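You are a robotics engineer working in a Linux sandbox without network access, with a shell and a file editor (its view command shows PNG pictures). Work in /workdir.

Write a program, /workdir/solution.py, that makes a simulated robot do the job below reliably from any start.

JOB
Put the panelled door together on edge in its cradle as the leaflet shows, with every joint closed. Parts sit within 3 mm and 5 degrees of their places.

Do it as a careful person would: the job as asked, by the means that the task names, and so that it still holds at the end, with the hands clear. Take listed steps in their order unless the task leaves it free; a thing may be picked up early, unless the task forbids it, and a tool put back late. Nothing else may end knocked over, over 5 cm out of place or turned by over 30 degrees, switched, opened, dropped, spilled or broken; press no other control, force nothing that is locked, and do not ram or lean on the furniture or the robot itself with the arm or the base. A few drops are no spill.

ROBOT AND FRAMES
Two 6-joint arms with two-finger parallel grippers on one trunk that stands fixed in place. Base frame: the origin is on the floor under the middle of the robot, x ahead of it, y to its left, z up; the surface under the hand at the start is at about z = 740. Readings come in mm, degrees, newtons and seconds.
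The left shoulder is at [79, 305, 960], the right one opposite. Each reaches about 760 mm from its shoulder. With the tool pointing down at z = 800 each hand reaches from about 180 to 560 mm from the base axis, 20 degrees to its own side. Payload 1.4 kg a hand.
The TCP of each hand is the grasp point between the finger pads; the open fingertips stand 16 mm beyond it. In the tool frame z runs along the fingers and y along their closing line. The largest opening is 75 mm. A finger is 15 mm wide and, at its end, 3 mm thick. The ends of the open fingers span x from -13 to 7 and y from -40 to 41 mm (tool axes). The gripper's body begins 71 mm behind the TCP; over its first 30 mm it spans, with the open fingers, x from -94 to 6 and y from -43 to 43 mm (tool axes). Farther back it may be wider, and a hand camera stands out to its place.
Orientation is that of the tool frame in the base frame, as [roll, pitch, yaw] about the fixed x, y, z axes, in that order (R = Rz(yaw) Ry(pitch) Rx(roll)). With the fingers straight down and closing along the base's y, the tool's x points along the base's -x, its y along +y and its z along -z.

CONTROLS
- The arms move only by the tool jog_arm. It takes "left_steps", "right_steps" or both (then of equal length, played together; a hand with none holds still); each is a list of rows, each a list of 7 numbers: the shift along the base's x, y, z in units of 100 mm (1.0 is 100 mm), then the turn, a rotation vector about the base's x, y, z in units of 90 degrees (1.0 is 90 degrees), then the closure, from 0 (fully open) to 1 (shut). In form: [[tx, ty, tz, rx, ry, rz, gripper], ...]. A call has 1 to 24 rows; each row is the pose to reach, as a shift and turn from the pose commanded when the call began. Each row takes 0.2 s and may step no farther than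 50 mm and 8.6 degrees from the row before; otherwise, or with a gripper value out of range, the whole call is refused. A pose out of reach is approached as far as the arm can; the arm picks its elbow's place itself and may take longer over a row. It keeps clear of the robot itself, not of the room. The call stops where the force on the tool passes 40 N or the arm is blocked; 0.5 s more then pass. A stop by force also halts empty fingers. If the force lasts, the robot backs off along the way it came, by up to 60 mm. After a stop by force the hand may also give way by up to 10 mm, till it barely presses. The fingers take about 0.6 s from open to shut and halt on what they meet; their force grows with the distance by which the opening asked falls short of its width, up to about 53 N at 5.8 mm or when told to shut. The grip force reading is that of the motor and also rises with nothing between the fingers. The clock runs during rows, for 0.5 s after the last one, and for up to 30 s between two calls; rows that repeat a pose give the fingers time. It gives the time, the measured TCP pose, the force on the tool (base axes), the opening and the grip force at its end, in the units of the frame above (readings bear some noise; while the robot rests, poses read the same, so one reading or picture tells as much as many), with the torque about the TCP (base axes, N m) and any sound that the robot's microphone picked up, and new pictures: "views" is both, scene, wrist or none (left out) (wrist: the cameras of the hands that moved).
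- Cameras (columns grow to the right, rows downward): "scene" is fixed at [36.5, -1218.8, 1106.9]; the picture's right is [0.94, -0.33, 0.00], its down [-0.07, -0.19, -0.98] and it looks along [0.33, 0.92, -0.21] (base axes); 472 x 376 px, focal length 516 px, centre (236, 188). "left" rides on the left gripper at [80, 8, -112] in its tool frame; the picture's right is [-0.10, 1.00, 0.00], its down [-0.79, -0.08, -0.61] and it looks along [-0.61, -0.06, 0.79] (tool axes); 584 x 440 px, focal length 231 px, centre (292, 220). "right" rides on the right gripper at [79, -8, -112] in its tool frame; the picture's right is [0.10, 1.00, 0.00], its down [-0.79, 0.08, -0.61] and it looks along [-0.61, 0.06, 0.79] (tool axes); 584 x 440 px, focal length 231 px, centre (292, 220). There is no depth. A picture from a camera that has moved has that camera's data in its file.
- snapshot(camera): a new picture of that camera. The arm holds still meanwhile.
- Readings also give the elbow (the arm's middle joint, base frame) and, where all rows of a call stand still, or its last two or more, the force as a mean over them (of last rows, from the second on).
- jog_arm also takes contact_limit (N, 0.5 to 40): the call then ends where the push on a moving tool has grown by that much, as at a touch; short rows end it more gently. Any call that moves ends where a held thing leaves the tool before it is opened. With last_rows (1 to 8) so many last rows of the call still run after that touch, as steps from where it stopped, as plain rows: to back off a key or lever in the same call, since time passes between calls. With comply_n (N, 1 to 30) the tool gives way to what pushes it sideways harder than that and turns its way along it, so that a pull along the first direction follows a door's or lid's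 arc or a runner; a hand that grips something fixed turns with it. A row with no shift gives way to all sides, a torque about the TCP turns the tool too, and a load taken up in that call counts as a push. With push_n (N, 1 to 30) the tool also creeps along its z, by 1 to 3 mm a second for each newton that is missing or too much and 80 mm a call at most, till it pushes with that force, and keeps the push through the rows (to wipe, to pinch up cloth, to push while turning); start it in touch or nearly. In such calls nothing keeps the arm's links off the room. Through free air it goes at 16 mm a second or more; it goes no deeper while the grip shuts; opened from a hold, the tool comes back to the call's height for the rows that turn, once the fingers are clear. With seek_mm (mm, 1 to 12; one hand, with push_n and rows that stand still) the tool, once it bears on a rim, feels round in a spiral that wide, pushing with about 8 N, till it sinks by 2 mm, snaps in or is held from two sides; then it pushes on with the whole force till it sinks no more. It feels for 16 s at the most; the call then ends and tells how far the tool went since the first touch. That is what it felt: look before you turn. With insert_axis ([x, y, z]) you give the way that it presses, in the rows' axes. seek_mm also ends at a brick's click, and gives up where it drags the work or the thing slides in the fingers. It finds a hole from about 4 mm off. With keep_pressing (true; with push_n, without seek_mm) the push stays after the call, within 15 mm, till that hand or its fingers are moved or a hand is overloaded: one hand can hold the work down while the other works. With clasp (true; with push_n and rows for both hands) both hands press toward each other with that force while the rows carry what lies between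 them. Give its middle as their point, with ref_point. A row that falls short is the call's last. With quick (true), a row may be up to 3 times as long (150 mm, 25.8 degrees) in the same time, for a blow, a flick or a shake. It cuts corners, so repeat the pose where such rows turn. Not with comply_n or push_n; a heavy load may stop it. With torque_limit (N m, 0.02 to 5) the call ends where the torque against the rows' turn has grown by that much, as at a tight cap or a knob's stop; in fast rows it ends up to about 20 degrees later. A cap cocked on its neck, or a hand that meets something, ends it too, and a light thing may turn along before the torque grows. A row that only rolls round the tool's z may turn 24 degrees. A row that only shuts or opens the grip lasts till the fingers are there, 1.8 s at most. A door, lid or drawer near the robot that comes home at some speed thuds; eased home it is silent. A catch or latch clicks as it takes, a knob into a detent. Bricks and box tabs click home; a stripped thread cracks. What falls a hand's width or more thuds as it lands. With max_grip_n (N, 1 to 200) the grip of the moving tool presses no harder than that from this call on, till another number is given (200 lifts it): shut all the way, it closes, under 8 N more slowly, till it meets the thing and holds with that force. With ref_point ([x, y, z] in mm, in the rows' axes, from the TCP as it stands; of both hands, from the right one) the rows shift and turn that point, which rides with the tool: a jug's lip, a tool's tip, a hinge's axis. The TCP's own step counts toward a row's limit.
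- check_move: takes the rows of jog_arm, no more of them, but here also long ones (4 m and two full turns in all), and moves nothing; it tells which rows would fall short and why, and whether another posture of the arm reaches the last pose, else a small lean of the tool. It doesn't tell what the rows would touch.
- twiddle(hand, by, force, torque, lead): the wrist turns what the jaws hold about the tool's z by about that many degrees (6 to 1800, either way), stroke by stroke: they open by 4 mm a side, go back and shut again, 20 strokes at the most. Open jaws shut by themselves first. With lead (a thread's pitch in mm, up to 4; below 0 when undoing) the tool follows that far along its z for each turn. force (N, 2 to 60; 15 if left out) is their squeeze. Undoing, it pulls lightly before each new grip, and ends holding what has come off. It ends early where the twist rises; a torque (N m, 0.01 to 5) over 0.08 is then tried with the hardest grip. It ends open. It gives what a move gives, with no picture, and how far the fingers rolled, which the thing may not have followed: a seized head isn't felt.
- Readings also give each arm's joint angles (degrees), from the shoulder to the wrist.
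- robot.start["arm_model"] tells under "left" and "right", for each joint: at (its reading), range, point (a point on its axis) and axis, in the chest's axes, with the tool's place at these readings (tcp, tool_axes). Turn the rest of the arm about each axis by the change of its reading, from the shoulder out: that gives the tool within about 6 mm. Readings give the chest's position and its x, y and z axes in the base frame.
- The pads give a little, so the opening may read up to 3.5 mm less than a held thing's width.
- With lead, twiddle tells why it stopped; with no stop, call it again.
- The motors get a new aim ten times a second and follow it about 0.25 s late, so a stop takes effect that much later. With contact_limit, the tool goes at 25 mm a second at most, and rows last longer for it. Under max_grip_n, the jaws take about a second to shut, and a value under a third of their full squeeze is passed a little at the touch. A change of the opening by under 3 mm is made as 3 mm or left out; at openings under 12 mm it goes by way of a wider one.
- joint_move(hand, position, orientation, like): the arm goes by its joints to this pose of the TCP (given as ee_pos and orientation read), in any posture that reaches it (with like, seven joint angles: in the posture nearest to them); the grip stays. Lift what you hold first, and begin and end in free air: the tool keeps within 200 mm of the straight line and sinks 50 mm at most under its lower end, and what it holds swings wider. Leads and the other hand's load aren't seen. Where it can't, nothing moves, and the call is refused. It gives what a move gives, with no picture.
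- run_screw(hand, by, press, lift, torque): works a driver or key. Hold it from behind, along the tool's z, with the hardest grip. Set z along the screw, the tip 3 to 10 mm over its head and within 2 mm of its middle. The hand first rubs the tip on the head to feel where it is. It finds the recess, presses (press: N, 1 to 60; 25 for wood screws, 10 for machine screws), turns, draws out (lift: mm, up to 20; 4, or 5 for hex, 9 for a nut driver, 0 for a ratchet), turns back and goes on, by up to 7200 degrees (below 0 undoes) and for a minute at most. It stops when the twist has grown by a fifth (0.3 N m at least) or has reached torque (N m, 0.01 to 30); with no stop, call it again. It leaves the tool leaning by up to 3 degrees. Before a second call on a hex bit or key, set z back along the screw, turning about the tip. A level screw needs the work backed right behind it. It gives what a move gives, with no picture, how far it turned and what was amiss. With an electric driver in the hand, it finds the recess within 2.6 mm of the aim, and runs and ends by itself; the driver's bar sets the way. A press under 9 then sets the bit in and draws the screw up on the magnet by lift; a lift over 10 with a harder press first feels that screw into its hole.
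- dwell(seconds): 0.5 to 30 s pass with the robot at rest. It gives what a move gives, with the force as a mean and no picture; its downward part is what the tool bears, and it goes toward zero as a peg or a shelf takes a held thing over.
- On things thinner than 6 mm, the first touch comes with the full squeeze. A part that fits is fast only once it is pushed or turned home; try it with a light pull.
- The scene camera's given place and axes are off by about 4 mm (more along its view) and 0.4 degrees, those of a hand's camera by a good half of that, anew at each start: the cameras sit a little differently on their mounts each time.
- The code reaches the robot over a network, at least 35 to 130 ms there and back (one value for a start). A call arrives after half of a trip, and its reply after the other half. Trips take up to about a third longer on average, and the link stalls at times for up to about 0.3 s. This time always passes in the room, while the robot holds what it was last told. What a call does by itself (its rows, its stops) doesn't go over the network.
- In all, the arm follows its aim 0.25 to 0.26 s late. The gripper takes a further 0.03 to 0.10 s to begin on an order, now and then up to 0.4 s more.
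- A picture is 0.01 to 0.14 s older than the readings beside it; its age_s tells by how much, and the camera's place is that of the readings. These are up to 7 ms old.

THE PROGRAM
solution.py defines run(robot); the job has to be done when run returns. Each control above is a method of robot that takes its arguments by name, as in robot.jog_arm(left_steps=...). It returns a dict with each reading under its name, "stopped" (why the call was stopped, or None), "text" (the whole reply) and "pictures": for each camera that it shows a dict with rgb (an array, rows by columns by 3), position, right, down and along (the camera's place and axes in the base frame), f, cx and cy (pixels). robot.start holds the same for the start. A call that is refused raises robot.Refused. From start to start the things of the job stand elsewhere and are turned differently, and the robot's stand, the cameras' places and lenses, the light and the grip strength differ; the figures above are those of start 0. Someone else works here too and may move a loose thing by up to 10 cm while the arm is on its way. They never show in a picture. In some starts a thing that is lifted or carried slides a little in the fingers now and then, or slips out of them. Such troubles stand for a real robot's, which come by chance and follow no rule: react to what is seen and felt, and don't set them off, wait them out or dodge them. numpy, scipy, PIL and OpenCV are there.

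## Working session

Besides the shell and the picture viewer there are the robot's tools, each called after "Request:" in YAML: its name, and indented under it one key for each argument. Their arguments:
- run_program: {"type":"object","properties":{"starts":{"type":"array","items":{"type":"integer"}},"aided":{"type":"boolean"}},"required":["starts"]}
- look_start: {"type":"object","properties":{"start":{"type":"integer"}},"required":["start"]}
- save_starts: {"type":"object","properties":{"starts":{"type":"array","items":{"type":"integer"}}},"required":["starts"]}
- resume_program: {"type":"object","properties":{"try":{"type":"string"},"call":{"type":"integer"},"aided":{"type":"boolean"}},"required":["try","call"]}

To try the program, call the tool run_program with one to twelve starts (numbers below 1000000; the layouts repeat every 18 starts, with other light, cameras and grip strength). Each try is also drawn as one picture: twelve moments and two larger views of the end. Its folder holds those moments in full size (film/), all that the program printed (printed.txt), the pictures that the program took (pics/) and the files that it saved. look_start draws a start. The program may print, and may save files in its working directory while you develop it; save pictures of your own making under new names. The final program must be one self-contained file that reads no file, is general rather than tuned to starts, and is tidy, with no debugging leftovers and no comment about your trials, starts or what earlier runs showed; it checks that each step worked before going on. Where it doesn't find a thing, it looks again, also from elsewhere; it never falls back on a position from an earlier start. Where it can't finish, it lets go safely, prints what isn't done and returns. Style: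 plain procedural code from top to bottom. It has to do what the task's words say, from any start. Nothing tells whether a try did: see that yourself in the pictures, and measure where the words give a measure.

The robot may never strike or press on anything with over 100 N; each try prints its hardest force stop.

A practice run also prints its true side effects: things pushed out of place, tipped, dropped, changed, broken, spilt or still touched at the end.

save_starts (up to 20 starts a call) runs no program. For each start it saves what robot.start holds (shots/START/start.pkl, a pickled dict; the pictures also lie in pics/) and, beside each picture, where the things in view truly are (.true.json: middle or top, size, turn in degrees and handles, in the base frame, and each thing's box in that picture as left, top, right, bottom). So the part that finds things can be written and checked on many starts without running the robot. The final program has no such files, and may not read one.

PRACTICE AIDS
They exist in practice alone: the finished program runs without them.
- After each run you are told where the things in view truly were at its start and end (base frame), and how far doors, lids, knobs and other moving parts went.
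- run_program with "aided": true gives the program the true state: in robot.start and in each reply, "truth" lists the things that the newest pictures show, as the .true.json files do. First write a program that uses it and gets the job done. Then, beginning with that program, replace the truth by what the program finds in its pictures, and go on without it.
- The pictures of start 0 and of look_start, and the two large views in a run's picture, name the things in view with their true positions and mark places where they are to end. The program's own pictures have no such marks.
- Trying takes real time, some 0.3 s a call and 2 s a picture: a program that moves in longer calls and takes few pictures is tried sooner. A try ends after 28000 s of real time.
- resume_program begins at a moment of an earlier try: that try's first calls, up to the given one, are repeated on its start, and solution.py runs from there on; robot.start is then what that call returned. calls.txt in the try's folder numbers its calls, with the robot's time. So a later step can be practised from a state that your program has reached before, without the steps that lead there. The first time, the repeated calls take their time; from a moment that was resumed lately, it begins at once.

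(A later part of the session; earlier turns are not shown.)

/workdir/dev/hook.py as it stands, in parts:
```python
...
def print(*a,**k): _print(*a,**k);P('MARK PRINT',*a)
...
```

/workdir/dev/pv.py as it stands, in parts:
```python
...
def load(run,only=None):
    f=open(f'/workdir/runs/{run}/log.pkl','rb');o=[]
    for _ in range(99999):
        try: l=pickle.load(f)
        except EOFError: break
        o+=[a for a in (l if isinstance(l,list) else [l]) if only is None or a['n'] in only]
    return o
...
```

```bash
cd /workdir && cat dev/hook.py dev/watch.py dev/build.py dev/pv.py dev/o.sh dev/c.py; ls dev
```

```text
import pickle as _pickle, copy as _copy, traceback as _tb
np.set_printoptions(precision=2,suppress=True,linewidth=200)
_LOG=[];_G=SimpleNamespace(out=None,calls=0,checks=0,t=0,cpu0=0,S=None)
def P(*a):
    if _G.out is None: _G.out=open('out.txt','w')
    _print(f'[{_G.calls}]',*a,file=_G.out,flush=True)
def _dump(S):
    d={k:v for k,v in vars(S).items() if k!='robot'}
    return _pickle.dumps(d)
class _Spy:
    def __init__(s,r): s.r=r;s.start=r.start;s.Refused=r.Refused
    def __getattr__(s,n):
        f=getattr(s.r,n)
        if n=='check_move':
            def c(**k):
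                r=f(**k);_G.checks+=1
                if 'short' in r['text']: P('CHECK',r['text'][:150])
                return r
            return c
        def g(**k):
            st=_dump(_G.S) if _G.S is not None else None
            r=f(**k);_G.calls+=1;_G.t=r.get('t',_G.t)
            if st is not None and not r.get('pictures'): st=_pickle.dumps({a:b for a,b in _pickle.loads(st).items() if a!='P'})
            if len(_LOG)>0: _pickle.dump(_LOG.pop(),_G.log)
            if n!='snapshot': _G.last=r
            _LOG.append(dict(n=_G.calls,name=n,args=k,reply=r,S=st))
            if r.get('stopped'): P('STOPPED',r['stopped'])
            return r
        return g
def _mark(S,tag):
    P('MARK',tag,f't={_G.t} cpu={_time.process_time()-_G.cpu0:.0f} real={_time.monotonic()-_G.t0:.0f} checks={_G.checks}')
    open(f'state_{_G.calls}.pkl','wb').write(_dump(S))
_run0=run;_new0=new_state
def new_state(robot):
    if _STATE is not None: _G.calls=_STATE[0];_G.S=SimpleNamespace(robot=robot,**_pickle.loads(_STATE[1]))
    else: _G.S=_new0(robot)
    return _G.S
def run(robot):
    _watchdog(2000);_G.log=open('log.pkl','wb');_G.cpu0=_time.process_time();_G.t0=_time.monotonic();_G.verbose=0
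    try: _run0(_Spy(robot))
    except BaseException as e:
        P(_tb.format_exc());print('EXC',repr(e)[:200])
    _mark(_G.S,'end')
    _pickle.dump(_LOG.pop(),_G.log);_G.log.close()
    _sig.alarm(0)
_look0=look
def look(S,hand):
    v=_look0(S,hand)
    P('look',hand,' '.join(f"{n[:3]}{n[-3:]}:{a}/{b:.2f}" for n,(a,b) in v['seen'].items()),'LOST '+','.join(v['lost']) if v['lost'] else '')
    _LOG[-1]['after']=_dump(S)
    return v
_refit0=refit
def refit(S,view,name,*a):
    T=where(S,name);b=view['seen'].get(name);_refit0(S,view,name,*a)
    if view['seen'].get(name) is not b: P('REFIT',name,'%.2f>%.2f'%(b[1] if b else 0,view['seen'][name][1]),(inv(T)@where(S,name))[:3,3].round(1),turn_of(inv(T)@where(S,name)).round(1))
_move0=move
def move(S,hand,Q):
    _move0(S,hand,Q);a=S.arms[hand]
    if getattr(_G,'verbose',1): P('move',hand,len(Q),'err',Q[-1]-a.q,'sag',a.sag)
def rel(S,name,point=(0,0,0)):
    T=inv(seat(S,name))@where(S,name)
    return "d=%.1f %.1f %.1f t=%.1f %.1f %.1f"%(*(apply(T,point)-point),*turn_of(T))
def force(S,h):
    r=_G.last
    return "F=%.0f %.0f %.0f w=%.1f"%(*(r.get(h+"_mean force") or r[h+"_force"]),r[h+"_width"])
def desc(o,goal=pose()):
    if not o: return '----NONE----'
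    c=o.cost;hs=o.hand[0]
    while o.then: o=o.then;hs+=o.hand[0]
    g=inv(o.flip)@o.grasp;T=goal@g;z=T[:3,2]
    return f"{hs} c{c:.1f} p{g[1,3]:.0f},{g[2,3]:.0f} dir{np.degrees(np.arctan2(z[1],z[0])):.0f}/{np.degrees(np.arccos(-z[2])):.0f}{'u' if T[2,0]>.01 else ''} h{o.height:.0f}"
def _wrap(n,after):
    f=globals()[n]
    def g(S,*a,**k):
        r=f(S,*a,**k);after(S,r,*a,**k);return r
    globals()[n]=g
def _held(S): return ' | '.join(rel(S,a.holds,foot_of(a.holds))+' '+force(S,h) for h,a in S.arms.items() if a.holds)
_wrap('place',lambda S,r,*a,**k:P('place',_held(S)))
_wrap('press',lambda S,r,n,ps,F,p,**k:P('press',np.array(F,float).reshape(-1,3)[-1],_held(S)))
_wrap('poke',lambda S,r,n,b,*a:P('poke',b.round(1),_held(S)))
def _tips(S):
    if not any(a.holds in PANELS+('top stile',) for a in S.arms.values()): return ''
    return 'tips '+' '.join('%.1f,%.1f'%tuple(offset(S,n,(0,0,75))[:2]) for n in ('first rail','muntin','second rail'))
_wrap('watch',lambda S,r,*a,**k:P('   watch',_held(S),_tips(S)))
_wrap('plan_part',lambda S,r,n,*a,**k:P('plan',n,desc(r,seat(S,n))))
_wrap('close_on',lambda S,r,n,h,*a,**k:P('hold',n,h,r,force(S,h)))
_wrap('turn_round',lambda S,r,n:P('MARK turn',n,S.holder_turn))
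_wrap('free_panel',lambda S,r,n,h:P('MARK freed',r,where(S,'holder')[:3,3],(inv(where(S,'holder'))@where(S,n))[:3,3]))
_wrap('sort_sticks',lambda S,r,*a:_mark(S,'sorted'))
_wrap('fetch',lambda S,r,n:_mark(S,'fetched '+n))
_wrap('hand_over',lambda S,r,n,*a:_mark(S,'handed'))
_wrap('check_door',lambda S,r:_mark(S,'checked %d '%len(S.done)+' '.join('%.1f/%.1f'%tuple(ends(S,n)[:,2]) for n in S.done[-1:])))
_print=print
def print(*a,**k): _print(*a,**k);P('MARK PRINT',*a)
_back0=back_off
def back_off(S):
    P('TRACE',' < '.join(f'{f.name}:{f.lineno}' for f in _tb.extract_tb(_sys.exc_info()[2])[::-1] if f.name!='g'));_back0(S)

import os as _os, threading as _th, time as _time, sys as _sys, signal as _sig
class _Timeout(BaseException): pass
def _watchdog(limit):
    def f():
        t0=_time.monotonic()
        e=_th.Event()
        while _time.monotonic()-t0<limit+40: e.wait(2)
        print('WATCHDOG kill',flush=True); _os._exit(3)
    _th.Thread(target=f,daemon=True).start()
    def g(*a): raise _Timeout()
    try:
        _sig.signal(_sig.SIGALRM,g); _sig.alarm(int(limit))
    except Exception as e: print('no alarm',e)
import sys,glob,base64,zlib
# build.py EXPERIMENT [RUN CALL]
src=''.join(open(f).read() for f in sorted(glob.glob('/workdir/src/*.py')))
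if sys.argv[1]=='final': open('/workdir/solution.py','w').write(src);sys.exit()
st='_STATE=None\n'
if len(sys.argv)>2:
    b=open(f'/workdir/runs/{sys.argv[2]}/state_{sys.argv[3]}.pkl','rb').read()
    st=f'import base64,zlib\n_STATE=({sys.argv[3]},zlib.decompress(base64.b64decode("{base64.b64encode(zlib.compress(b)).decode()}")))\n'
open('/workdir/solution.py','w').write(src+'\n'+open('/workdir/dev/watch.py').read()+open('/workdir/dev/hook.py').read()+st+open(f'/workdir/dev/{sys.argv[1]}.py').read())
# pv.py RUN call,call,... [cols] [scale] [crop u0,v0,u1,v1 in upright picture] : pictures with overlay
exec(open('/workdir/dev/base.py').read())
def load(run,only=None):
    f=open(f'/workdir/runs/{run}/log.pkl','rb');o=[]
    for _ in range(99999):
        try: l=pickle.load(f)
        except EOFError: break
        o+=[a for a in (l if isinstance(l,list) else [l]) if only is None or a['n'] in only]
    return o
def state(l,key='after'):
    S=SimpleNamespace(**pickle.loads(l.get(key) or l['S']))
    S.robot=SimpleNamespace(start={'pictures':l['reply']['pictures']},snapshot=lambda camera:l['reply'])
    return S,take_view(S,l['args']['camera'])
if __name__=='__main__':
    L={l["n"]:l for l in load(sys.argv[1])};ims=[];sc=float(sys.argv[4]) if len(sys.argv)>4 else 1
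    for k in sys.argv[2].split(','):
        raw=k.endswith('r');l=L[int(k.rstrip('r'))];S,v=state(l)
        im=overlay(S,v,s=sc) if not raw else np.ascontiguousarray(cv2.resize((255*(v['rgb']/255)**.8).astype('u1'),None,fx=sc,fy=sc,interpolation=cv2.INTER_CUBIC)[::-1,::-1])
        if len(sys.argv)>5: a,b,c,d=[int(float(t)*sc) for t in sys.argv[5].split(',')];im=np.ascontiguousarray(im[b:d,a:c])
        cv2.putText(im,k,(5,20),0,.7,(255,255,0),2);ims.append(im)
    sheet(ims,int(sys.argv[3]) if len(sys.argv)>3 else 3,'/workdir/dev/s.png')
#!/bin/bash
# o.sh RUNPREFIX [from call] : out.txt without looks
for f in /workdir/runs/$1*/out.txt; do echo "== $f"; awk -v a=${2:-0} -v b=${3:-99999} '{ if (match($0,/^\[[0-9]+\]/)) n=substr($0,2,RLENGTH-2)+0; if (n>=a && n<=b) print }' $f | grep -v -E '\^\^|~~|^ +File "solution.py", line [0-9]+, in (g|_main|_ex)$' | ( [ -n "$LOOK" ] && cat || grep -v '\] look' ) | cut -c1-${W:-170}; done
import sys,re
for l in sys.stdin:
    l=re.sub(r'-?\d+\.\d+',lambda m:'%.1f'%float(m.group()),l.rstrip());l=re.sub(r'(first|second|bottom|top) (rail|stile|panel) d=|muntin d=','d=',l)
    print(re.sub(r' +',' ',l).replace('[ ','[').replace(' ]',']').replace('turn=','t=').replace('np.float64',''))
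base.py
build.py
c.py
cal1.py
cal2.py
cal3.py
cal4.py
ex10.py
ex11.py
ex12.py
ex13.py
ex14.py
ex2.py
ex3.py
ex4.py
ex5.py
ex6.py
ex7.py
ex8.py
ex9.py
hook.py
kin0.py
kp.py
lay.py
mock.py
mock0.py
mock2.py
models0.py
o.sh
ortho.py
ov.py
ov0.png
ov1.png
ov2.png
ov3.png
ov4.png
ov5.png
pv.py
reach.py
s.png
s1.png
sheet.py
stand.py
sub.py
t1.py
t10.py
t11.py
t12.py
t13.py
t14.py
t15.py
t16.py
t17.py
t18.py
t19.py
t2.py
t20.py
t21.py
t22.py
t23.py
t24.py
t25.py
t26.py
t27.py
t28.py
t29.py
t3.py
t30.py
t31.py
t32.py
t33.py
t34.py
t35.py
t36.py
t37.py
t4.py
t5.py
t6.py
t7.py
t8.py
t9.py
watch.py
```

```bash
cd /workdir && grep -E 'MARK|plan|STOP|TRACE|CHECK' runs/031_start37/out.txt | cut -c1-170 | head -70
```

```text
[29] MARK sorted t=64.7 cpu=4 real=27 checks=18
[29] plan bottom stile l c0.5 p0,10 dir133/0 h0
[40] MARK fetched bottom stile t=87.3 cpu=5 real=36 checks=24
[79] MARK checked 1 -0.1/-0.1 t=152.4 cpu=8 real=85 checks=53
[80] plan first rail r c1.5 p0,-17 dir-0/70 h0
[89] MARK fetched first rail t=173.3 cpu=9 real=94 checks=58
[114] MARK checked 2 0.2/0.2 t=223.2 cpu=12 real=129 checks=71
[118] plan second rail rl c6.1 p-0,11 dir-0/60 h0
[129] MARK fetched second rail t=254.2 cpu=13 real=142 checks=81
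[146] MARK handed t=291.1 cpu=15 real=171 checks=92
[161] CHECK left hand would fall short: row 3, 4, 5, 9, 10, 11 (row 3: the arm would meet the robot's body; short by 5.0 mm and 1.0 degrees; another posture of th
[171] MARK checked 3 -0.1/-0.1 t=335.1 cpu=19 real=206 checks=105
[173] plan muntin r c1.4 p0,-45 dir-0/70 h0
[184] MARK fetched muntin t=360.9 cpu=20 real=217 checks=113
[217] MARK checked 4 -0.1/-0.1 t=430.2 cpu=29 real=271 checks=130
[220] plan first panel r c3.3 p40,66 dir90/65 h24
[236] MARK freed True [ 478.5  -233.59  739.37] [-26.03  -0.25 119.09]
[237] MARK fetched first panel t=478.1 cpu=31 real=291 checks=144
[413] MARK checked 5 -1.5/-1.5 t=704.5 cpu=43 real=473 checks=206
[416] plan second panel r c0.5 p0,52 dir90/45 h0
[435] MARK freed True [ 474.34 -234.72  739.35] [ 24.77   0.16 113.51]
[436] MARK fetched second panel t=771.2 cpu=61 real=514 checks=223
[464] MARK checked 6 -0.5/-0.5 t=815.5 cpu=64 real=543 checks=235
[467] plan top stile l c1.1 p0,3 dir-90/25 h0
[484] MARK fetched top stile t=852.6 cpu=65 real=556 checks=250
[735] MARK PRINT Trying again: the top stile doesn't go in.
[735] TRACE put_in:1709 < run:1806
[743] plan top stile ----NONE----
[743] MARK PRINT Trying again: no hand can bring the top stile to its place.
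[743] TRACE fetch:1473 < run:1802
[750] plan top stile ----NONE----
[750] MARK PRINT Trying again: no hand can bring the top stile to its place.
[750] TRACE fetch:1473 < run:1802
[757] plan top stile ----NONE----
[757] MARK PRINT Trying again: no hand can bring the top stile to its place.
[757] TRACE fetch:1473 < run:1802
[764] plan top stile ----NONE----
[764] MARK PRINT Trying again: no hand can bring the top stile to its place.
[764] TRACE fetch:1473 < run:1802
[771] plan top stile ----NONE----
[771] MARK PRINT Trying again: no hand can bring the top stile to its place.
[771] TRACE fetch:1473 < run:1802
[778] plan top stile ----NONE----
[778] MARK PRINT Trying again: no hand can bring the top stile to its place.
[778] TRACE fetch:1473 < run:1802
[783] CHECK left hand would fall short: row 1, 2, 3 (row 1: joint 6 at its end (1 is at the shoulder); short by 16.0 mm and 5.0 degrees; no clear posture reaches 
[784] plan top stile ----NONE----
[784] MARK PRINT Trying again: no hand can bring the top stile to its place.
[784] TRACE fetch:1473 < run:1802
[788] CHECK left hand would fall short: row 1, 2 (row 1: joint 6 at its end (1 is at the shoulder); short by 12.0 mm and 4.0 degrees; no clear posture reaches the
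[788] CHECK left hand would fall short: row 1, 2, 3 (row 1: joint 6 at its end (1 is at the shoulder); short by 16.0 mm and 5.0 degrees; no clear posture reaches 
[795] MARK PRINT Not in place: top stile.
[795] MARK end t=1434.1 cpu=176 real=1202 checks=375
```

```bash
cd /workdir && LOOK=1 dev/o.sh 031_start37 484 560 | python3 dev/c.py | cut -c1-150 | head -90; cat dev/ex14.py
```

```text
== /workdir/runs/031_start37/out.txt
[484] look left topile:79/1.1
[484] MARK fetched top stile t=852.6 cpu=65 real=556 checks=250
[487] look left cradle:24/1.0 topile:74/0.9 holder:48/0.9 firnel:12/0.4 muntin:21/0.5
[489] look right cradle:154/0.7 topile:135/0.5 holder:79/0.8 firnel:35/0.4 secnel:25/0.4 muntin:85/0.4 firail:91/0.6 secail:48/0.6 LOST bottom stile
[490] poke [0. 0. 0. 0. 0. 0.] d=-10.2 6.1 16.7 t=-1.0 -4.4 -2.0 F=2 -2 9 w=19.9
[491] look left cradle:35/0.9 topile:72/0.9 holder:45/0.8 muntin:14/0.2
[492] look right cradle:153/0.7 topile:123/0.5 holder:79/0.8 firnel:35/0.4 secnel:25/0.5 botile:102/0.4 firail:66/0.6 secail:47/0.5 LOST muntin
[492] watch d=-8.5 6.8 17.2 t=0.4 -4.3 -1.4 F=2 -2 9 w=19.9 tips 5.0,-0.9 -0.6,-0.3 1.5,-0.5
[493] press [0. 0. -5.] d=-15.2 13.1 13.2 t=0.5 -2.8 -1.3 F=-5 3 3 w=19.9
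[494] look left cradle:30/1.0 topile:75/0.9 holder:44/0.8 firnel:43/0.6 muntin:15/0.4
[495] look right cradle:158/0.7 topile:121/0.5 holder:79/0.8 firnel:23/0.3 secnel:1/0.2 muntin:78/0.4 firail:89/0.5 secail:43/0.6 LOST bottom stile
[495] watch d=-12.9 14.9 13.4 t=3.0 -2.7 -1.2 F=-5 3 3 w=19.9 tips -0.5,1.0 0.7,-1.9 1.3,-0.2
[496] press [0. 0. -5.] d=-22.7 22.2 -5.8 t=2.7 0.2 -0.7 F=-5 4 -3 w=19.9
[497] look left cradle:23/0.8 topile:69/0.9 holder:40/0.5 firnel:65/0.4 firail:18/0.7 LOST muntin
[498] look right cradle:155/0.7 topile:122/0.5 holder:78/0.8 muntin:41/0.6 firail:51/0.7 secail:42/0.6 LOST bottom stile
[498] watch d=-22.6 22.1 -5.0 t=5.3 0.4 -0.7 F=-5 4 -3 w=19.9 tips -0.6,-3.3 2.9,-2.4 -1.3,-0.5
[499] press [0. 0. -5.] d=-21.6 23.6 -5.7 t=3.2 -0.4 -0.2 F=-5 4 -3 w=19.9
[500] look left topile:66/0.9 holder:37/0.6 firnel:52/0.4 muntin:8/0.3 firail:17/0.5
[501] look right cradle:157/0.7 topile:121/0.6 holder:78/0.8 muntin:56/0.4 firail:64/0.6 secail:39/0.6 LOST bottom stile
[501] watch d=-19.5 24.7 -7.1 t=3.3 -0.4 -0.0 F=-5 4 -3 w=19.9 tips 1.3,-1.6 1.5,-3.7 2.6,-1.2
[502] press [0. 0. -5.] d=-20.6 24.1 -6.7 t=3.4 -0.5 -0.3 F=-5 4 -3 w=19.9
[503] look left topile:68/0.9 holder:35/0.8 firnel:56/0.4 muntin:10/0.3 firail:16/0.5
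[504] look right cradle:157/0.7 topile:119/0.6 holder:78/0.9 muntin:55/0.4 firail:64/0.6 secail:43/0.6 LOST bottom stile
[504] watch d=-19.8 24.5 -7.6 t=3.7 -0.4 -0.1 F=-5 4 -3 w=19.9 tips 1.9,-0.3 2.5,-3.1 2.9,-1.1
[504] TRIAL top d=-8.5 6.8 17.2 t=0.4 -4.3 -1.4 tips 5.0,-0.9 -0.6,-0.3 1.5,-0.5 rocks 4 False z=0.1
[505] press [0. 0. 0.] d=-38.0 33.7 28.1 t=2.7 -2.2 -0.8 F=-1 0 -5 w=19.9
[505] watch d=-38.0 33.7 28.1 t=2.7 -2.2 -0.8 F=-1 0 -5 w=19.9 tips 0.0,0.0 0.0,0.0 0.0,0.0
[506] look left cradle:1/0.1 topile:67/1.0 holder:30/0.9 firnel:66/0.3 secnel:5/0.6 botile:10/0.6 muntin:82/0.6 firail:12/0.5 secail:16/0.3
[507] look right cradle:158/0.7 topile:129/0.5 holder:78/0.8 firnel:35/0.4 secnel:21/0.4 botile:101/0.5 muntin:81/0.5 firail:87/0.6 secail:47/0.6
[507] watch d=-37.0 34.6 27.5 t=2.9 -2.1 -0.7 F=-1 0 -5 w=19.9 tips 0.3,-0.3 0.1,-0.2 0.3,-0.0
[508] poke [6.1 -8.1 0. -0.4 4.3 1.4] d=-1.4 1.3 19.1 t=-1.3 -0.5 0.2 F=3 -1 9 w=19.9
[509] look left cradle:33/0.8 topile:73/0.8 holder:52/0.8
[510] look right cradle:157/0.8 topile:114/0.5 holder:79/0.8 firnel:35/0.5 secnel:25/0.5 botile:104/0.4 muntin:77/0.5 firail:71/0.6 secail:45/0.5
[510] watch d=0.2 1.5 18.9 t=-0.1 -0.7 0.3 F=3 -1 9 w=19.9 tips 6.1,-0.7 5.3,-1.0 3.7,-0.7
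[511] press [0. 0. -5.] d=-5.6 6.2 18.0 t=-1.7 -5.0 -1.0 F=-4 1 4 w=19.9
[512] look left cradle:25/1.1 topile:71/0.9 holder:48/0.8
[513] look right cradle:160/0.7 topile:115/0.5 holder:79/0.8 firnel:35/0.5 secnel:25/0.5 botile:104/0.4 muntin:77/0.5 firail:68/0.7 secail:45/0.6
[513] watch d=-4.6 5.7 18.2 t=-0.1 -5.1 -1.1 F=-4 1 4 w=19.9 tips 2.2,0.1 2.0,0.6 1.4,-0.9
[514] press [0. 0. -5.] d=-7.9 5.0 17.8 t=-1.3 -4.9 -1.5 F=-3 1 5 w=19.9
[515] look left cradle:9/1.0 topile:69/0.9 holder:49/0.8
[516] look right cradle:162/0.7 topile:118/0.5 holder:79/0.8 firnel:36/0.4 secnel:25/0.4 botile:103/0.4 muntin:82/0.5 firail:74/0.7 secail:44/0.6
[516] watch d=-5.7 6.2 18.2 t=-0.1 -5.2 -1.4 F=-3 1 5 w=19.9 tips 1.1,0.0 1.3,0.3 1.4,-0.1
[517] press [0. 0. -5.] d=-7.4 7.4 17.6 t=-1.3 -4.9 -1.2 F=-3 2 6 w=19.9
[518] look left topile:69/1.0 holder:47/0.8
[519] look right cradle:159/0.8 topile:112/0.5 holder:79/0.8 firnel:36/0.4 secnel:25/0.5 botile:102/0.4 muntin:78/0.4 firail:79/0.6 secail:45/0.5
[519] watch d=-5.2 8.0 18.2 t=-0.1 -4.9 -1.1 F=-3 2 6 w=19.9 tips 1.7,-0.2 1.7,0.6 1.5,-0.3
[520] press [0. 0. -5.] d=-7.3 8.4 17.8 t=-1.4 -4.4 -1.0 F=-4 2 4 w=19.9
[521] REFIT top stile 0.4>0.8 [-0. 0.1 0.5] [0.4 -0. 0.1]
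[521] look left topile:31/0.8 holder:46/0.8
[522] look right cradle:160/0.7 topile:109/0.5 holder:79/0.8 firnel:36/0.4 secnel:25/0.4 botile:101/0.4 muntin:82/0.5 firail:82/0.6 secail:46/0.5
[522] watch d=-5.4 7.9 18.4 t=-0.4 -4.5 -0.7 F=-4 2 4 w=19.9 tips -2.3,0.6 -2.9,0.9 -1.6,-0.4
[522] TRIAL top d=0.2 1.5 18.9 t=-0.1 -0.7 0.3 tips 6.1,-0.7 5.3,-1.0 3.7,-0.7 rocks 4 False z=19.1
[523] press [0. 0. 0.] d=-19.8 17.7 28.4 t=-1.1 -7.2 -1.1 F=2 -1 -1 w=19.9
[523] watch d=-19.8 17.7 28.4 t=-1.1 -7.2 -1.1 F=2 -1 -1 w=19.9 tips 0.0,0.0 0.0,0.0 0.0,0.0
[524] look left topile:28/0.7 holder:39/0.8 firnel:5/0.7 muntin:18/0.6
[525] look right cradle:160/0.7 topile:117/0.5 holder:79/0.8 firnel:36/0.4 secnel:25/0.5 botile:102/0.4 muntin:83/0.5 firail:80/0.6 secail:46/0.6
[525] watch d=-18.4 18.3 27.1 t=-0.6 -7.1 -1.1 F=2 -1 -1 w=19.9 tips 0.9,-0.0 0.4,-0.2 0.9,-0.1
[526] poke [7.1 -9.4 0. -0.3 4.7 1.2] d=1.5 0.2 18.9 t=-1.0 0.1 0.9 F=4 0 9 w=19.9
[527] look left topile:29/0.6 holder:47/0.8
[528] look right cradle:160/0.7 topile:104/0.5 holder:79/0.8 firnel:34/0.5 secnel:24/0.5 botile:103/0.4 muntin:70/0.5 firail:72/0.6 secail:46/0.5
[528] watch d=3.2 0.9 19.0 t=-0.1 -0.0 1.1 F=4 0 9 w=19.9 tips 7.1,-1.2 6.6,-1.8 4.8,-1.1
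[529] press [0. 0. -5.] d=-5.2 6.5 18.1 t=-1.6 -5.4 -1.1 F=-4 1 5 w=19.9
[530] REFIT top stile 0.4>0.7 [-0.1 -12.2 -0.1] [1.2 -0. 0.2]
[530] look left topile:19/0.7 holder:39/0.8
[531] look right cradle:160/0.8 topile:104/0.5 holder:79/0.8 firnel:34/0.4 secnel:25/0.5 botile:103/0.4 muntin:80/0.4 firail:88/0.6 secail:45/0.5
[531] watch d=-4.1 -3.6 18.1 t=-0.1 -5.4 -0.9 F=-4 1 5 w=19.9 tips 0.2,0.0 1.4,-0.0 1.6,-0.8
[532] press [0. 0. -5.] d=-3.4 9.9 17.9 t=-0.8 -6.2 -1.2 F=-3 2 6 w=19.9
[533] look left topile:19/0.5 holder:37/0.7
[534] look right cradle:160/0.7 topile:101/0.5 holder:79/0.8 firnel:35/0.4 secnel:24/0.5 botile:103/0.4 muntin:82/0.4 firail:82/0.6 secail:47/0.6
[534] watch d=-2.6 9.1 18.0 t=-0.4 -6.1 -1.4 F=-3 2 6 w=19.9 tips 0.1,-0.5 0.9,-0.2 0.9,-0.4
[535] press [0. 0. -5.] d=-3.7 9.4 18.4 t=-0.5 -6.1 -1.3 F=-3 1 6 w=19.9
[536] REFIT top stile 0.4>0.7 [-0.1 0.3 0.4] [0.3 -0. 0.1]
[536] look left topile:16/0.7 holder:35/0.8
[537] look right cradle:160/0.7 topile:102/0.5 holder:79/0.8 firnel:34/0.5 secnel:24/0.5 botile:101/0.5 muntin:82/0.4 firail:88/0.6 secail:45/0.6
[537] watch d=-2.1 9.4 17.6 t=-0.5 -6.1 -1.3 F=-3 1 6 w=19.9 tips 0.1,0.1 1.3,0.1 0.9,-0.4
[538] press [0. 0. -5.] d=-4.2 10.5 18.3 t=-0.3 -5.9 -1.2 F=-3 3 5 w=19.9
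[539] look left topile:18/0.5 holder:35/0.7
[540] look right cradle:160/0.7 topile:101/0.5 holder:79/0.8 firnel:35/0.4 secnel:24/0.5 botile:101/0.4 muntin:82/0.4 firail:88/0.6 secail:45/0.6
[540] watch d=-2.8 7.7 18.2 t=-0.2 -5.7 -1.1 F=-3 3 5 w=19.9 tips -1.0,0.1 1.0,-0.2 0.7,-0.4
[540] TRIAL top d=3.2 0.9 19.0 t=-0.1 -0.0 1.1 tips 7.1,-1.2 6.6,-1.8 4.8,-1.1 rocks 4 False z=18.5
[541] press [0. 0. 0.] d=-15.7 14.7 30.8 t=-1.3 -8.6 -1.3 F=4 -2 -0 w=19.9
[541] watch d=-15.7 14.7 30.8 t=-1.3 -8.6 -1.3 F=4 -2 -0 w=19.9 tips 0.0,0.0 0.0,0.0 0.0,0.0
[542] look left topile:18/0.5 holder:32/0.7
[543] look right cradle:160/0.7 topile:111/0.5 holder:79/0.8 firnel:35/0.4 secnel:25/0.5 muntin:84/0.4 firail:82/0.6 secail:45/0.6 LOST bottom stile
[543] watch d=-14.4 14.8 29.7 t=-1.1 -8.5 -1.3 F=4 -2 -0 w=19.9 tips 1.0,-0.4 0.6,-0.5 1.2,-0.4
[544] poke [4.6 -8.3 0. -0.3 4.7 0.9] d=-0.9 3.8 19.2 t=-0.2 -0.4 1.0 F=2 -1 10 w=19.9
[545] look left holder:36/0.8 LOST top stile
[546] look right cradle:161/0.7 topile:104/0.5 holder:79/0.8 firnel:35/0.5 secnel:24/0.5 botile:103/0.5 muntin:83/0.4 secail:45/0.5 LOST first rail
[546] watch d=0.3 3.7 18.9 t=-0.3 -0.4 1.1 F=2 -1 10 w=19.9 tips 2.7,-0.6 3.8,-1.4 2.8,-0.7
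_enter0=enter;_tried=set()
def enter(S,name,eyes):
    if name in ('first panel','top stile') and name not in _tried:
        _tried.add(name);rng=np.random.default_rng(int(_G.t*10))
        hand, depth, foot = S.things[name].hand, DEPTH[KINDS[name]], foot_of(name)
        swing = np.where(jacobian(hand, S.arms[hand].q, apply(where(S, name), foot))[2] > -0.01, 0.7, -0.7)
        bias,lags=np.zeros(6),[]
        for k in range(8 if name in PANELS else 5):
            b=bias+np.r_[rng.uniform(-2.5,2.5),rng.uniform(-1.8,1.8),0,0,0,0]*(k>0)
            poke(S,name,b,swing);watch(S,eyes,.2)
            landing = inv(seat(S, name)) @ where(S, name)
            lags.append(np.r_[(apply(landing, foot) - foot)[:2], 0, turn_of(landing)] - b)
            bias=-np.clip(np.mean(lags[-3:],0),-8,8);r0=rel(S,name,foot)+' '+_tips(S);n=0
            for sw in (1.5,2.5,3.5,4.5):
                if entered(S,name): break
                rock(S,name,3.5 if name in PANELS else 5,sw);watch(S,eyes);n+=1
            P('TRIAL',name[:3],r0,'rocks',n,entered(S,name),'z=%.1f'%ends(S,name)[:,2].max())
            if entered(S,name):
                slide(S,name,raised(S,name,ends(S,name)[:,2].max()),(0,0,0),3);watch(S,eyes)
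            draw_out(S,name,eyes);watch(S,eyes)
    return _enter0(S,name,eyes)
```

```bash
cd /workdir && cat > dev/t38.py <<'E'
exec(open('/workdir/dev/pv.py').read().split("if __name__")[0])
run,a,b,hand=sys.argv[1],int(sys.argv[2]),int(sys.argv[3]),sys.argv[4]
L=load(run,set(range(a,b+2)))
for l,m in zip(L,L[1:]):
    if l['name']!='jog_arm' or hand+'_steps' not in l['args']: continue
    S=pickle.loads(m['S']);arm=S['arms'][hand]
    print(l['n'],len(l['args'][hand+'_steps']),'q',arm.q.round(1),'aim-q',(arm.aim-arm.q).round(1),'sag',arm.sag.round(1),'side',arm.side, 'F',np.round(l['reply'][hand+'_force']))
E
python3 dev/t38.py 031_start37 467 530 left
```

```text
468 3 q [-46.5  -3.1  99.8  71.1  91.1  -2.5] aim-q [ 0.6 -3.5  2.   0.2 -2.7  4.4] sag [ 1.6 -2.4  1.9 -1.  -1.6  2.5] side [ 1.  1.  1. -1. -1.  1.] F [-1. -2. -3.]
469 13 q [-18.3  21.3 124.3  11.4  89.5  -4.3] aim-q [ 2.  -1.   2.7 -2.4 -3.5  5.7] sag [ 1.6 -2.1  2.  -1.2 -2.4  2.5] side [ 1.  1.  1. -1. -1.  1.] F [1. 0. 2.]
471 7 q [-18.2  25.9 123.7   7.2  88.6  -4.6] aim-q [ 1.7 -0.4  0.7 -2.3 -3.7  5.9] sag [ 1.5 -1.7  1.7 -1.2 -2.5  2.5] side [-1.  1. -1. -1. -1.  1.] F [-4. -2.  1.]
472 4 q [-18.5  26.4 122.8   7.3  88.5  -4.6] aim-q [ 1.3 -0.7  1.4 -2.  -3.7  6.1] sag [ 1.5 -1.6  1.8 -1.2 -2.5  2.5] side [-1.  1.  1. -1. -1.  1.] F [-5. -2.  1.]
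473 4 q [-18.5  26.4 123.    7.2  88.4  -4.1] aim-q [ 0.9 -0.6  2.4 -1.9 -3.6  5.8] sag [ 1.5 -1.5  1.8 -1.2 -2.5  2.5] side [-1.  1.  1. -1. -1.  1.] F [-1.  0.  2.]
474 4 q [-18.5  26.7 122.8   7.4  88.4  -4. ] aim-q [ 0.9 -0.7  2.6 -2.1 -3.6  6. ] sag [ 1.4 -1.5  1.9 -1.2 -2.5  2.5] side [-1.  1.  1. -1. -1.  1.] F [-0. -1.  2.]
475 4 q [-18.8  26.8 123.    7.2  88.3  -4. ] aim-q [ 1.  -0.9  2.5 -1.9 -3.5  6. ] sag [ 1.4 -1.6  1.9 -1.1 -2.5  2.5] side [-1.  1.  1. -1. -1.  1.] F [-0. -1.  2.]
477 6 q [-18.7  31.4 121.6   4.5  88.4  -4.3] aim-q [ 1.  -0.5  1.2 -2.7 -3.5  6.1] sag [ 1.4 -1.6  1.9 -1.4 -2.5  2.5] side [-1.  1. -1. -1. -1.  1.] F [-4. -2.  2.]
478 4 q [-18.7  31.4 121.4   4.5  88.4  -4.3] aim-q [ 1.1 -0.7  1.4 -2.7 -3.5  5.9] sag [ 1.4 -1.5  1.9 -1.6 -2.5  2.5] side [-1.  1. -1. -1. -1.  1.] F [-4. -2.  2.]
479 4 q [-18.7  31.4 121.3   4.4  88.4  -4.4] aim-q [ 1.1 -0.7  1.5 -2.8 -3.5  5.9] sag [ 1.4 -1.5  1.9 -1.7 -2.5  2.5] side [-1.  1.  1. -1. -1.  1.] F [-4. -2.  2.]
480 4 q [-18.7  31.7 121.4   4.2  88.3  -4.3] aim-q [ 1.1 -1.   2.5 -2.6 -3.5  5.8] sag [ 1.4 -1.6  2.  -1.7 -2.5  2.5] side [-1. -1.  1. -1. -1.  1.] F [-1. -1.  2.]
481 4 q [-18.6  31.7 121.3   4.2  88.3  -4.2] aim-q [ 1.  -2.7  2.6 -2.6 -3.5  5.9] sag [ 1.4 -1.7  2.  -1.8 -2.5  2.5] side [-1. -1.  1. -1. -1.  1.] F [ 2.  0. -0.]
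482 3 q [-18.7  31.7 121.3   4.   88.2  -4. ] aim-q [ 1.1 -2.7  2.6 -2.5 -3.4  5.6] sag [ 1.4 -1.7  2.  -1.8 -2.5  2.5] side [-1. -1. -1.  1. -1.  1.] F [1. 0. 0.]
483 7 q [-18.7  26.9 120.1  12.   88.3  -5.2] aim-q [ 1.  -3.4  1.1 -1.5 -3.1  4.5] sag [ 1.4 -2.1  1.9 -2.3 -2.5  2.5] side [-1. -1. -1.  1. -1.  1.] F [-1. -0. -4.]
485 13 q [  1.   -1.9 104.4  36.4  85.3 -37.6] aim-q [ 2.2  1.9 -5.2  3.  -3.   4.3] sag [ 1.4 -2.1  1.9 -2.3 -2.5  2.5] side [ 1.  1. -1.  1. -1. -1.] F [-5.  0. -6.]
486 13 q [ 32.   11.6  91.9  62.   68.3 -57.6] aim-q [  1.5   6.7 -10.4   5.   -3.8   3.7] sag [ 1.2 -1.2  1.  -1.4 -2.5  2.5] side [ 1.  1. -1.  1. -1. -1.] F [-5.  2. -4.]
490 15 q [ 31.6  13.4  94.6  57.4  67.9 -57.3] aim-q [ 0.7  6.6 -6.1  2.7 -3.1  4.6] sag [ 1.2 -1.2  1.  -1.4 -2.5  2.5] side [-1.  1.  1. -1.  1.  1.] F [ 3. -1. 10.]
493 21 q [ 30.8  13.1  95.7  58.3  67.  -58. ] aim-q [ 1.2  7.5 -7.2  4.8 -4.   5. ] sag [ 1.2 -1.2  1.  -1.4 -2.5  2.5] side [ 1.  1. -1.  1. -1.  1.] F [-5.  3.  4.]
496 21 q [ 29.4  13.5  99.4  56.4  65.2 -58. ] aim-q [ 1.7  5.9 -8.8  2.3 -4.5  4.6] sag [ 1.2 -1.2  1.  -1.4 -2.5  2.5] side [ 1.  1. -1. -1. -1.  1.] F [-5.  4. -4.]
499 21 q [ 28.4  12.3 101.7  53.9  63.5 -58.3] aim-q [ 1.6  5.9 -8.9  1.8 -3.4  4.4] sag [ 1.2 -1.2  1.  -1.4 -2.5  2.5] side [ 1.  1. -1. -1.  1.  1.] F [-5.  4. -2.]
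502 21 q [ 28.7  12.5 101.5  54.2  63.7 -58.2] aim-q [ 1.3  5.8 -8.8  2.1 -3.9  4.3] sag [ 1.2 -1.2  1.  -1.4 -2.5  2.5] side [ 1.  1. -1. -1.  1.  1.] F [-4.  4. -3.]
505 9 q [ 28.5   5.8 101.5  59.4  63.8 -59.1] aim-q [ 1.5  3.9 -8.6  4.  -2.1  3.9] sag [ 1.2 -1.2  1.  -1.4 -2.5  2.5] side [ 1. -1. -1.  1.  1.  1.] F [-0.  0. -5.]
508 16 q [ 28.   15.6  92.8  56.8  59.7 -56.9] aim-q [ 0.9  6.8 -6.   2.6 -3.2  4.6] sag [ 1.2 -1.2  1.  -1.4 -2.5  2.5] side [-1.  1.  1. -1.  1.  1.] F [ 2.  0. 10.]
511 21 q [ 28.2  10.4 100.3  50.8  60.  -58.9] aim-q [ 1.3  7.6 -6.7  5.1 -1.   4.9] sag [ 1.2 -1.2  1.  -1.4 -2.5  2.5] side [ 1.  1. -1. -1.  1.  1.] F [-2.  2.  3.]
514 21 q [ 27.6  10.  101.3  50.   58.4 -59.3] aim-q [ 1.4  7.5 -6.4  5.1 -0.9  5.2] sag [ 1.2 -1.2  1.  -1.4 -2.5  2.5] side [ 1.  1. -1. -1.  1.  1.] F [-4.  2.  5.]
517 21 q [ 26.8   9.5 102.2  49.2  57.2 -59.3] aim-q [ 1.6  7.6 -6.5  5.1 -1.   5.3] sag [ 1.2 -1.2  1.  -1.4 -2.5  2.5] side [ 1.  1. -1. -1.  1.  1.] F [-4.  3.  6.]
520 21 q [ 26.    9.4 102.8  48.6  55.7 -59.2] aim-q [ 2.   7.2 -6.   4.5 -0.4  5.1] sag [ 1.2 -1.2  1.  -1.4 -2.5  2.5] side [ 1.  1. -1. -1.  1.  1.] F [-3.  4.  5.]
523 5 q [ 25.7   3.4 107.7  47.1  56.  -60.2] aim-q [ 1.7  3.8 -6.5  3.  -2.4  4.1] sag [ 1.2 -1.2  1.  -1.4 -2.5  2.5] side [ 1. -1. -1.  1.  1.  1.] F [ 3. -1. -2.]
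526 16 q [ 25.2  14.2  96.6  52.1  53.3 -56.8] aim-q [ 1.2  5.9 -4.7  1.9 -3.1  4.2] sag [ 1.2 -1.2  1.  -1.4 -2.5  2.5] side [-1.  1.  1. -1.  1.  1.] F [ 4.  0. 10.]
529 21 q [ 25.3   8.5 104.8  45.9  53.6 -59.5] aim-q [ 1.7  7.4 -6.3  5.  -0.5  5. ] sag [ 1.2 -1.2  1.  -1.4 -2.5  2.5] side [ 1.  1. -1. -1.  1.  1.] F [-4.  2.  5.]
```

```bash
cd /workdir && python3 dev/t38.py 031_start37 150 468 left | cut -c1-175 | awk 'NR<40 || NR%3==0' | head -60
```

```text
152 16 q [ 62.1  26.4 109.6   6.7 138.3  43.8] aim-q [-0.3  1.4  1.2 -1.7 -0.4 -0.1] sag [ 0.1  0.1 -0.4 -0.4  0.4  0.1] side [-1.  1.  1. -1. -1. -1.] F [-1. -1.  4.]
155 15 q [ 61.3  26.1 109.6   8.3 138.   44.2] aim-q [-0.2  1.6  0.8 -1.8 -0.3  0.1] sag [ 0.1  0.1 -0.4 -0.4  0.4  0.1] side [-1.  1.  1. -1. -1. -1.] F [-2. -1.  4.]
158 16 q [ 61.4  26.9 109.6   7.3 137.7  44.7] aim-q [-0.2  1.   0.7 -1.2 -0.1  0.1] sag [ 0.1  0.1 -0.4 -0.4  0.4  0.1] side [-1.  1.  1. -1. -1. -1.] F [-0. -1.  2.]
161 6 q [ 61.9  28.5 110.7   4.8 138.1  44.6] aim-q [ 0.1  2.3  1.6  0.6 -0.8  0.6] sag [ 0.1  0.1 -0.4 -0.4  0.4  0.1] side [ 1.  1.  1. -1.  1.  1.] F [-2. -1.  6.]
162 14 q [ 62.1  28.7 111.1   4.7 138.8  44.2] aim-q [ 0.3  4.6  2.9  5.9 -5.7  0.8] sag [ 0.1  0.1 -0.4 -0.4  0.4  0.1] side [ 1.  1. -1. -1. -1.  1.] F [ 0. -2. 15.]
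163 4 q [ 62.   28.5 111.    4.2 139.   44.5] aim-q [ 0.3  1.5 -1.   0.5 -2.5  0.6] sag [ 0.1  0.1 -0.4 -0.4  0.4  0.1] side [ 1.  1. -1. -1. -1.  1.] F [-0.  1.  2.]
166 2 q [ 62.   28.4 111.    4.4 139.1  44.5] aim-q [ 0.1  0.4 -0.3 -0.7  0.3 -0. ] sag [ 0.1  0.1 -0.4 -0.4  0.4  0.1] side [ 1.  1. -1. -1. -1.  1.] F [ 1. -3. -1.]
167 3 q [ 62.   28.4 111.1   6.6 139.5  44.4] aim-q [ 0.1  0.5 -0.5 -2.9 -0.1  0. ] sag [ 0.1  0.1 -0.4 -0.4  0.4  0.1] side [ 1. -1.  1.  1.  1.  1.] F [ 0. -3. -1.]
168 5 q [ 64.5  25.7 111.9  16.6 142.3  48. ] aim-q [ 1.2 -1.2 -0.  -3.2  0.3  1.6] sag [ 0.1  0.1 -0.4 -0.4  0.4  0.1] side [-1. -1. -1.  1. -1. -1.] F [ 3. -4. -1.]
169 14 q [ 61.5  14.9 118.9  22.5 142.4  43.5] aim-q [ 0.1 -1.4  0.6 -3.5 -2.3  0.3] sag [ 0.1  0.1 -0.4 -0.4  0.4  0.1] side [-1. -1. -1.  1. -1. -1.] F [ 0. -6. -0.]
170 13 q [ 47.8   2.  113.7  47.  126.   29.4] aim-q [ 0.4 -0.1 -3.1 -0.9 -2.8  2.4] sag [ 0.5  0.5 -0.9 -1.2 -0.5  1. ] side [-1. -1. -1.  1. -1. -1.] F [-0.  0. -4.]
172 21 q [-48.9  -2.6 100.8  70.8  91.1  -4.4] aim-q [ 0.8 -4.3  1.1  0.8 -3.9  4.7] sag [ 0.9 -0.4 -0.3 -0.5 -1.4  1.9] side [-1. -1.  1.  1. -1. -1.] F [ 1.  0. -4.]
188 22 q [ -3.2  31.  107.2  20.9  33.4 -52.6] aim-q [ 2.6  3.4 -3.2  1.2 -3.5  4.1] sag [ 1.8  0.5 -1.2  0.4 -2.1  2.5] side [ 1.  1.  1. -1. -1. -1.] F [ 0. -0.  2.]
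218 22 q [-46.8  -3.3  98.5  72.2  90.2  -2. ] aim-q [-0.1 -4.4  1.2  0.9 -2.5  5. ] sag [ 0.9 -0.4 -0.3  0.3 -2.5  2.5] side [-1. -1. -1.  1.  1.  1.] F [ 1. -1. -2.]
232 15 q [ -1.5  18.2 100.5  29.3  73.5 -24.9] aim-q [ 1.6  1.7 -1.  -1.  -4.   4.1] sag [ 0.9 -0.4 -0.3  0.3 -2.5  2.5] side [ 1.  1.  1. -1. -1. -1.] F [-0.  0.  2.]
233 14 q [ 29.5  29.3 108.3  -3.5  61.7 -35.9] aim-q [ 0.7  4.9 -6.6  3.6 -4.1  3.1] sag [ 0.5  0.5 -1.2  1.2 -2.5  2.5] side [ 1.  1.  1. -1. -1. -1.] F [ 0. -0.  3.]
235 16 q [-11.7   9.3 103.6  25.7  78.1 -39.6] aim-q [ 0.9 -0.3 -3.   4.8 -1.8  6.3] sag [ 0.5  0.5 -1.2  1.2 -2.5  2.5] side [-1. -1.  1.  1.  1.  1.] F [ 2.  1. -1.]
236 16 q [-48.7  -3.3 100.   72.8  89.6  -2.7] aim-q [ 0.4 -4.6  1.4  0.8 -2.5  5.7] sag [ 0.7 -0.4 -0.3  0.6 -2.5  2.5] side [-1. -1.  1.  1.  1.  1.] F [ 0. -1. -3.]
241 14 q [ -6.5 -31.2 129.9  67.1  72.9  57.7] aim-q [ 8.1 -4.8  3.2 -4.9  1.1 13.8] sag [ 1.6 -1.3  0.6 -0.3 -1.6  2.5] side [ 1. -1.  1. -1. -1.  1.] F [2. 3. 2.]
414 13 q [-47.8  -2.8  99.2  71.9  90.1  -2.7] aim-q [ 0.7 -3.4  1.6  0.6 -2.5  4.6] sag [ 1.4 -2.2  1.5 -0.2 -2.5  2.5] side [-1.  1. -1.  1.  1. -1.] F [-3. -4. -4.]
431 17 q [ -8.1  -0.5 109.6  38.   63.8 -53.8] aim-q [ 2.3  1.6 -2.2  0.9 -3.5  3.4] sag [ 1.4 -2.2  1.5 -0.2 -2.5  2.5] side [ 1.  1.  1. -1. -1. -1.] F [4. 1. 2.]
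432 16 q [ 24.1  -0.  120.5   5.8  38.7 -92.3] aim-q [ 2.9  5.  -7.7  7.  -0.2  1.6] sag [ 2.  -1.3  0.6  0.7 -1.6  2.4] side [ 1.  1.  1. -1. -1. -1.] F [1. 0. 3.]
434 16 q [-16.   -7.  112.7  40.4  66.1 -45.1] aim-q [ 1.7  1.  -3.1  3.3 -1.1  6.9] sag [ 2.  -1.3  0.6  0.7 -1.6  2.4] side [-1. -1. -1.  1.  1.  1.] F [-3. -2. -4.]
435 16 q [-47.   -5.7  99.5  72.9  90.1  -2.2] aim-q [ 0.3 -3.3  1.7  0.3 -2.6  5.5] sag [ 1.3 -1.7  1.5  0.1 -2.5  2.5] side [-1. -1. -1.  1.  1.  1.] F [-3. -3. -4.]
440 19 q [ 50.7 -29.2 144.4  36.  113.9  96.5] aim-q [ 5.8  1.9  0.9 -4.4  5.4  8.5] sag [ 2.2 -0.8  0.7 -0.8 -1.6  2.5] side [ 1. -1.  1. -1.  1.  1.] F [ 3. -2.  1.]
463 8 q [ 21.6 -23.3 136.1  34.5  78.5  81.6] aim-q [ 5.5 -0.7  0.8 -6.   3.7  9.2] sag [ 2.5 -1.5  1.1 -1.7 -0.7  2.5] side [-1.  1. -1. -1. -1. -1.] F [-4. -1. -2.]
465 17 q [-46.4  -3.3 100.   70.9  91.   -2.4] aim-q [ 0.5 -3.4  1.8  0.4 -2.6  4.3] sag [ 1.6 -2.4  1.9 -1.  -1.6  2.5] side [-1.  1. -1.  1.  1. -1.] F [-2. -4. -4.]
468 3 q [-46.5  -3.1  99.8  71.1  91.1  -2.5] aim-q [ 0.6 -3.5  2.   0.2 -2.7  4.4] sag [ 1.6 -2.4  1.9 -1.  -1.6  2.5] side [ 1.  1.  1. -1. -1.  1.] F [-1. -2. -3.]
```

```bash
cd /workdir && cat > dev/t39.py <<'E'
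exec(open('/workdir/dev/pv.py').read().split("if __name__")[0])
run,a,b=sys.argv[1],int(sys.argv[2]),int(sys.argv[3])
for l in load(run,set(range(a,b+1))):
    if l['name']!='jog_arm': continue
    t=l['reply']['text'];print(l['n'],list(l['args']),l['reply']['stopped'],[x for x in t.split('\n') if not x.startswith(('left_','right_','chest','t:'))])
E
python3 dev/t39.py 031_start37 158 170; grep -E '^\[(16[0-9])\]' runs/031_start37/out.txt | grep -v look | cut -c1-200; cat runs/031_start37/calls.txt | sed -n 158,170p | cut -c1-200
```

```text
158 ['left_steps'] None ["left joints allow a turn about the tool's z of: [170.0, -70.0]"]
161 ['left_steps'] None ["left joints allow a turn about the tool's z of: [170.0, -70.0]"]
162 ['left_steps'] None ["left hand out of reach, approached as far as the arm can: row 3 (row 3: the arm would meet the robot's body; short by 4.0 mm and 1.0 degrees)", "left joints allow a turn about the tool's z of: [120.0, -70.0]"]
163 ['left_steps'] None ["left joints allow a turn about the tool's z of: [170.0, -70.0]"]
166 ['left_steps'] None ["left joints allow a turn about the tool's z of: [170.0, -70.0]"]
167 ['left_steps'] None ["left joints allow a turn about the tool's z of: [170.0, -70.0]"]
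168 ['left_steps'] None ["left joints allow a turn about the tool's z of: [170.0, -70.0]"]
169 ['left_steps'] None ["left joints allow a turn about the tool's z of: [170.0, -70.0]"]
170 ['left_steps'] None ["left joints allow a turn about the tool's z of: [150.0, -90.0]"]
[160]    watch d=-0.4 0.3 12.8 t=0.2 -0.3 -0.1 F=-1 -1 2 w=35.5 
[161] press [ 0.  0. -4.] d=0.1 -1.0 0.9 t=-0.1 -0.1 0.0 F=-1 -1 6 w=35.5
[161] CHECK left hand would fall short: row 3, 4, 5, 9, 10, 11 (row 3: the arm would meet the robot's body; short by 5.0 mm and 1.0 degrees; another posture of th
[162] press [ -0.  -0. -12.] d=-0.8 -4.7 -0.1 t=-0.8 0.5 0.4 F=0 -2 15 w=35.5
[163] press [ 0.  0. -2.] d=-1.1 -3.4 0.6 t=-0.5 0.6 0.4 F=-0 -0 3 w=35.5
[165]    watch d=-0.1 -0.2 0.4 t=-0.1 0.7 -0.1 F=-0 -0 3 w=35.5 
158 190.5 s snapshot
159 190.8 s snapshot
160 191.0 s check_move
161 194.8 s jog_arm
162 195.0 s snapshot
163 195.1 s snapshot
164 195.3 s check_move
165 198.7 s jog_arm
166 198.9 s snapshot
167 199.0 s snapshot
168 199.2 s check_move
169 201.1 s jog_arm
170 201.2 s check_move
```

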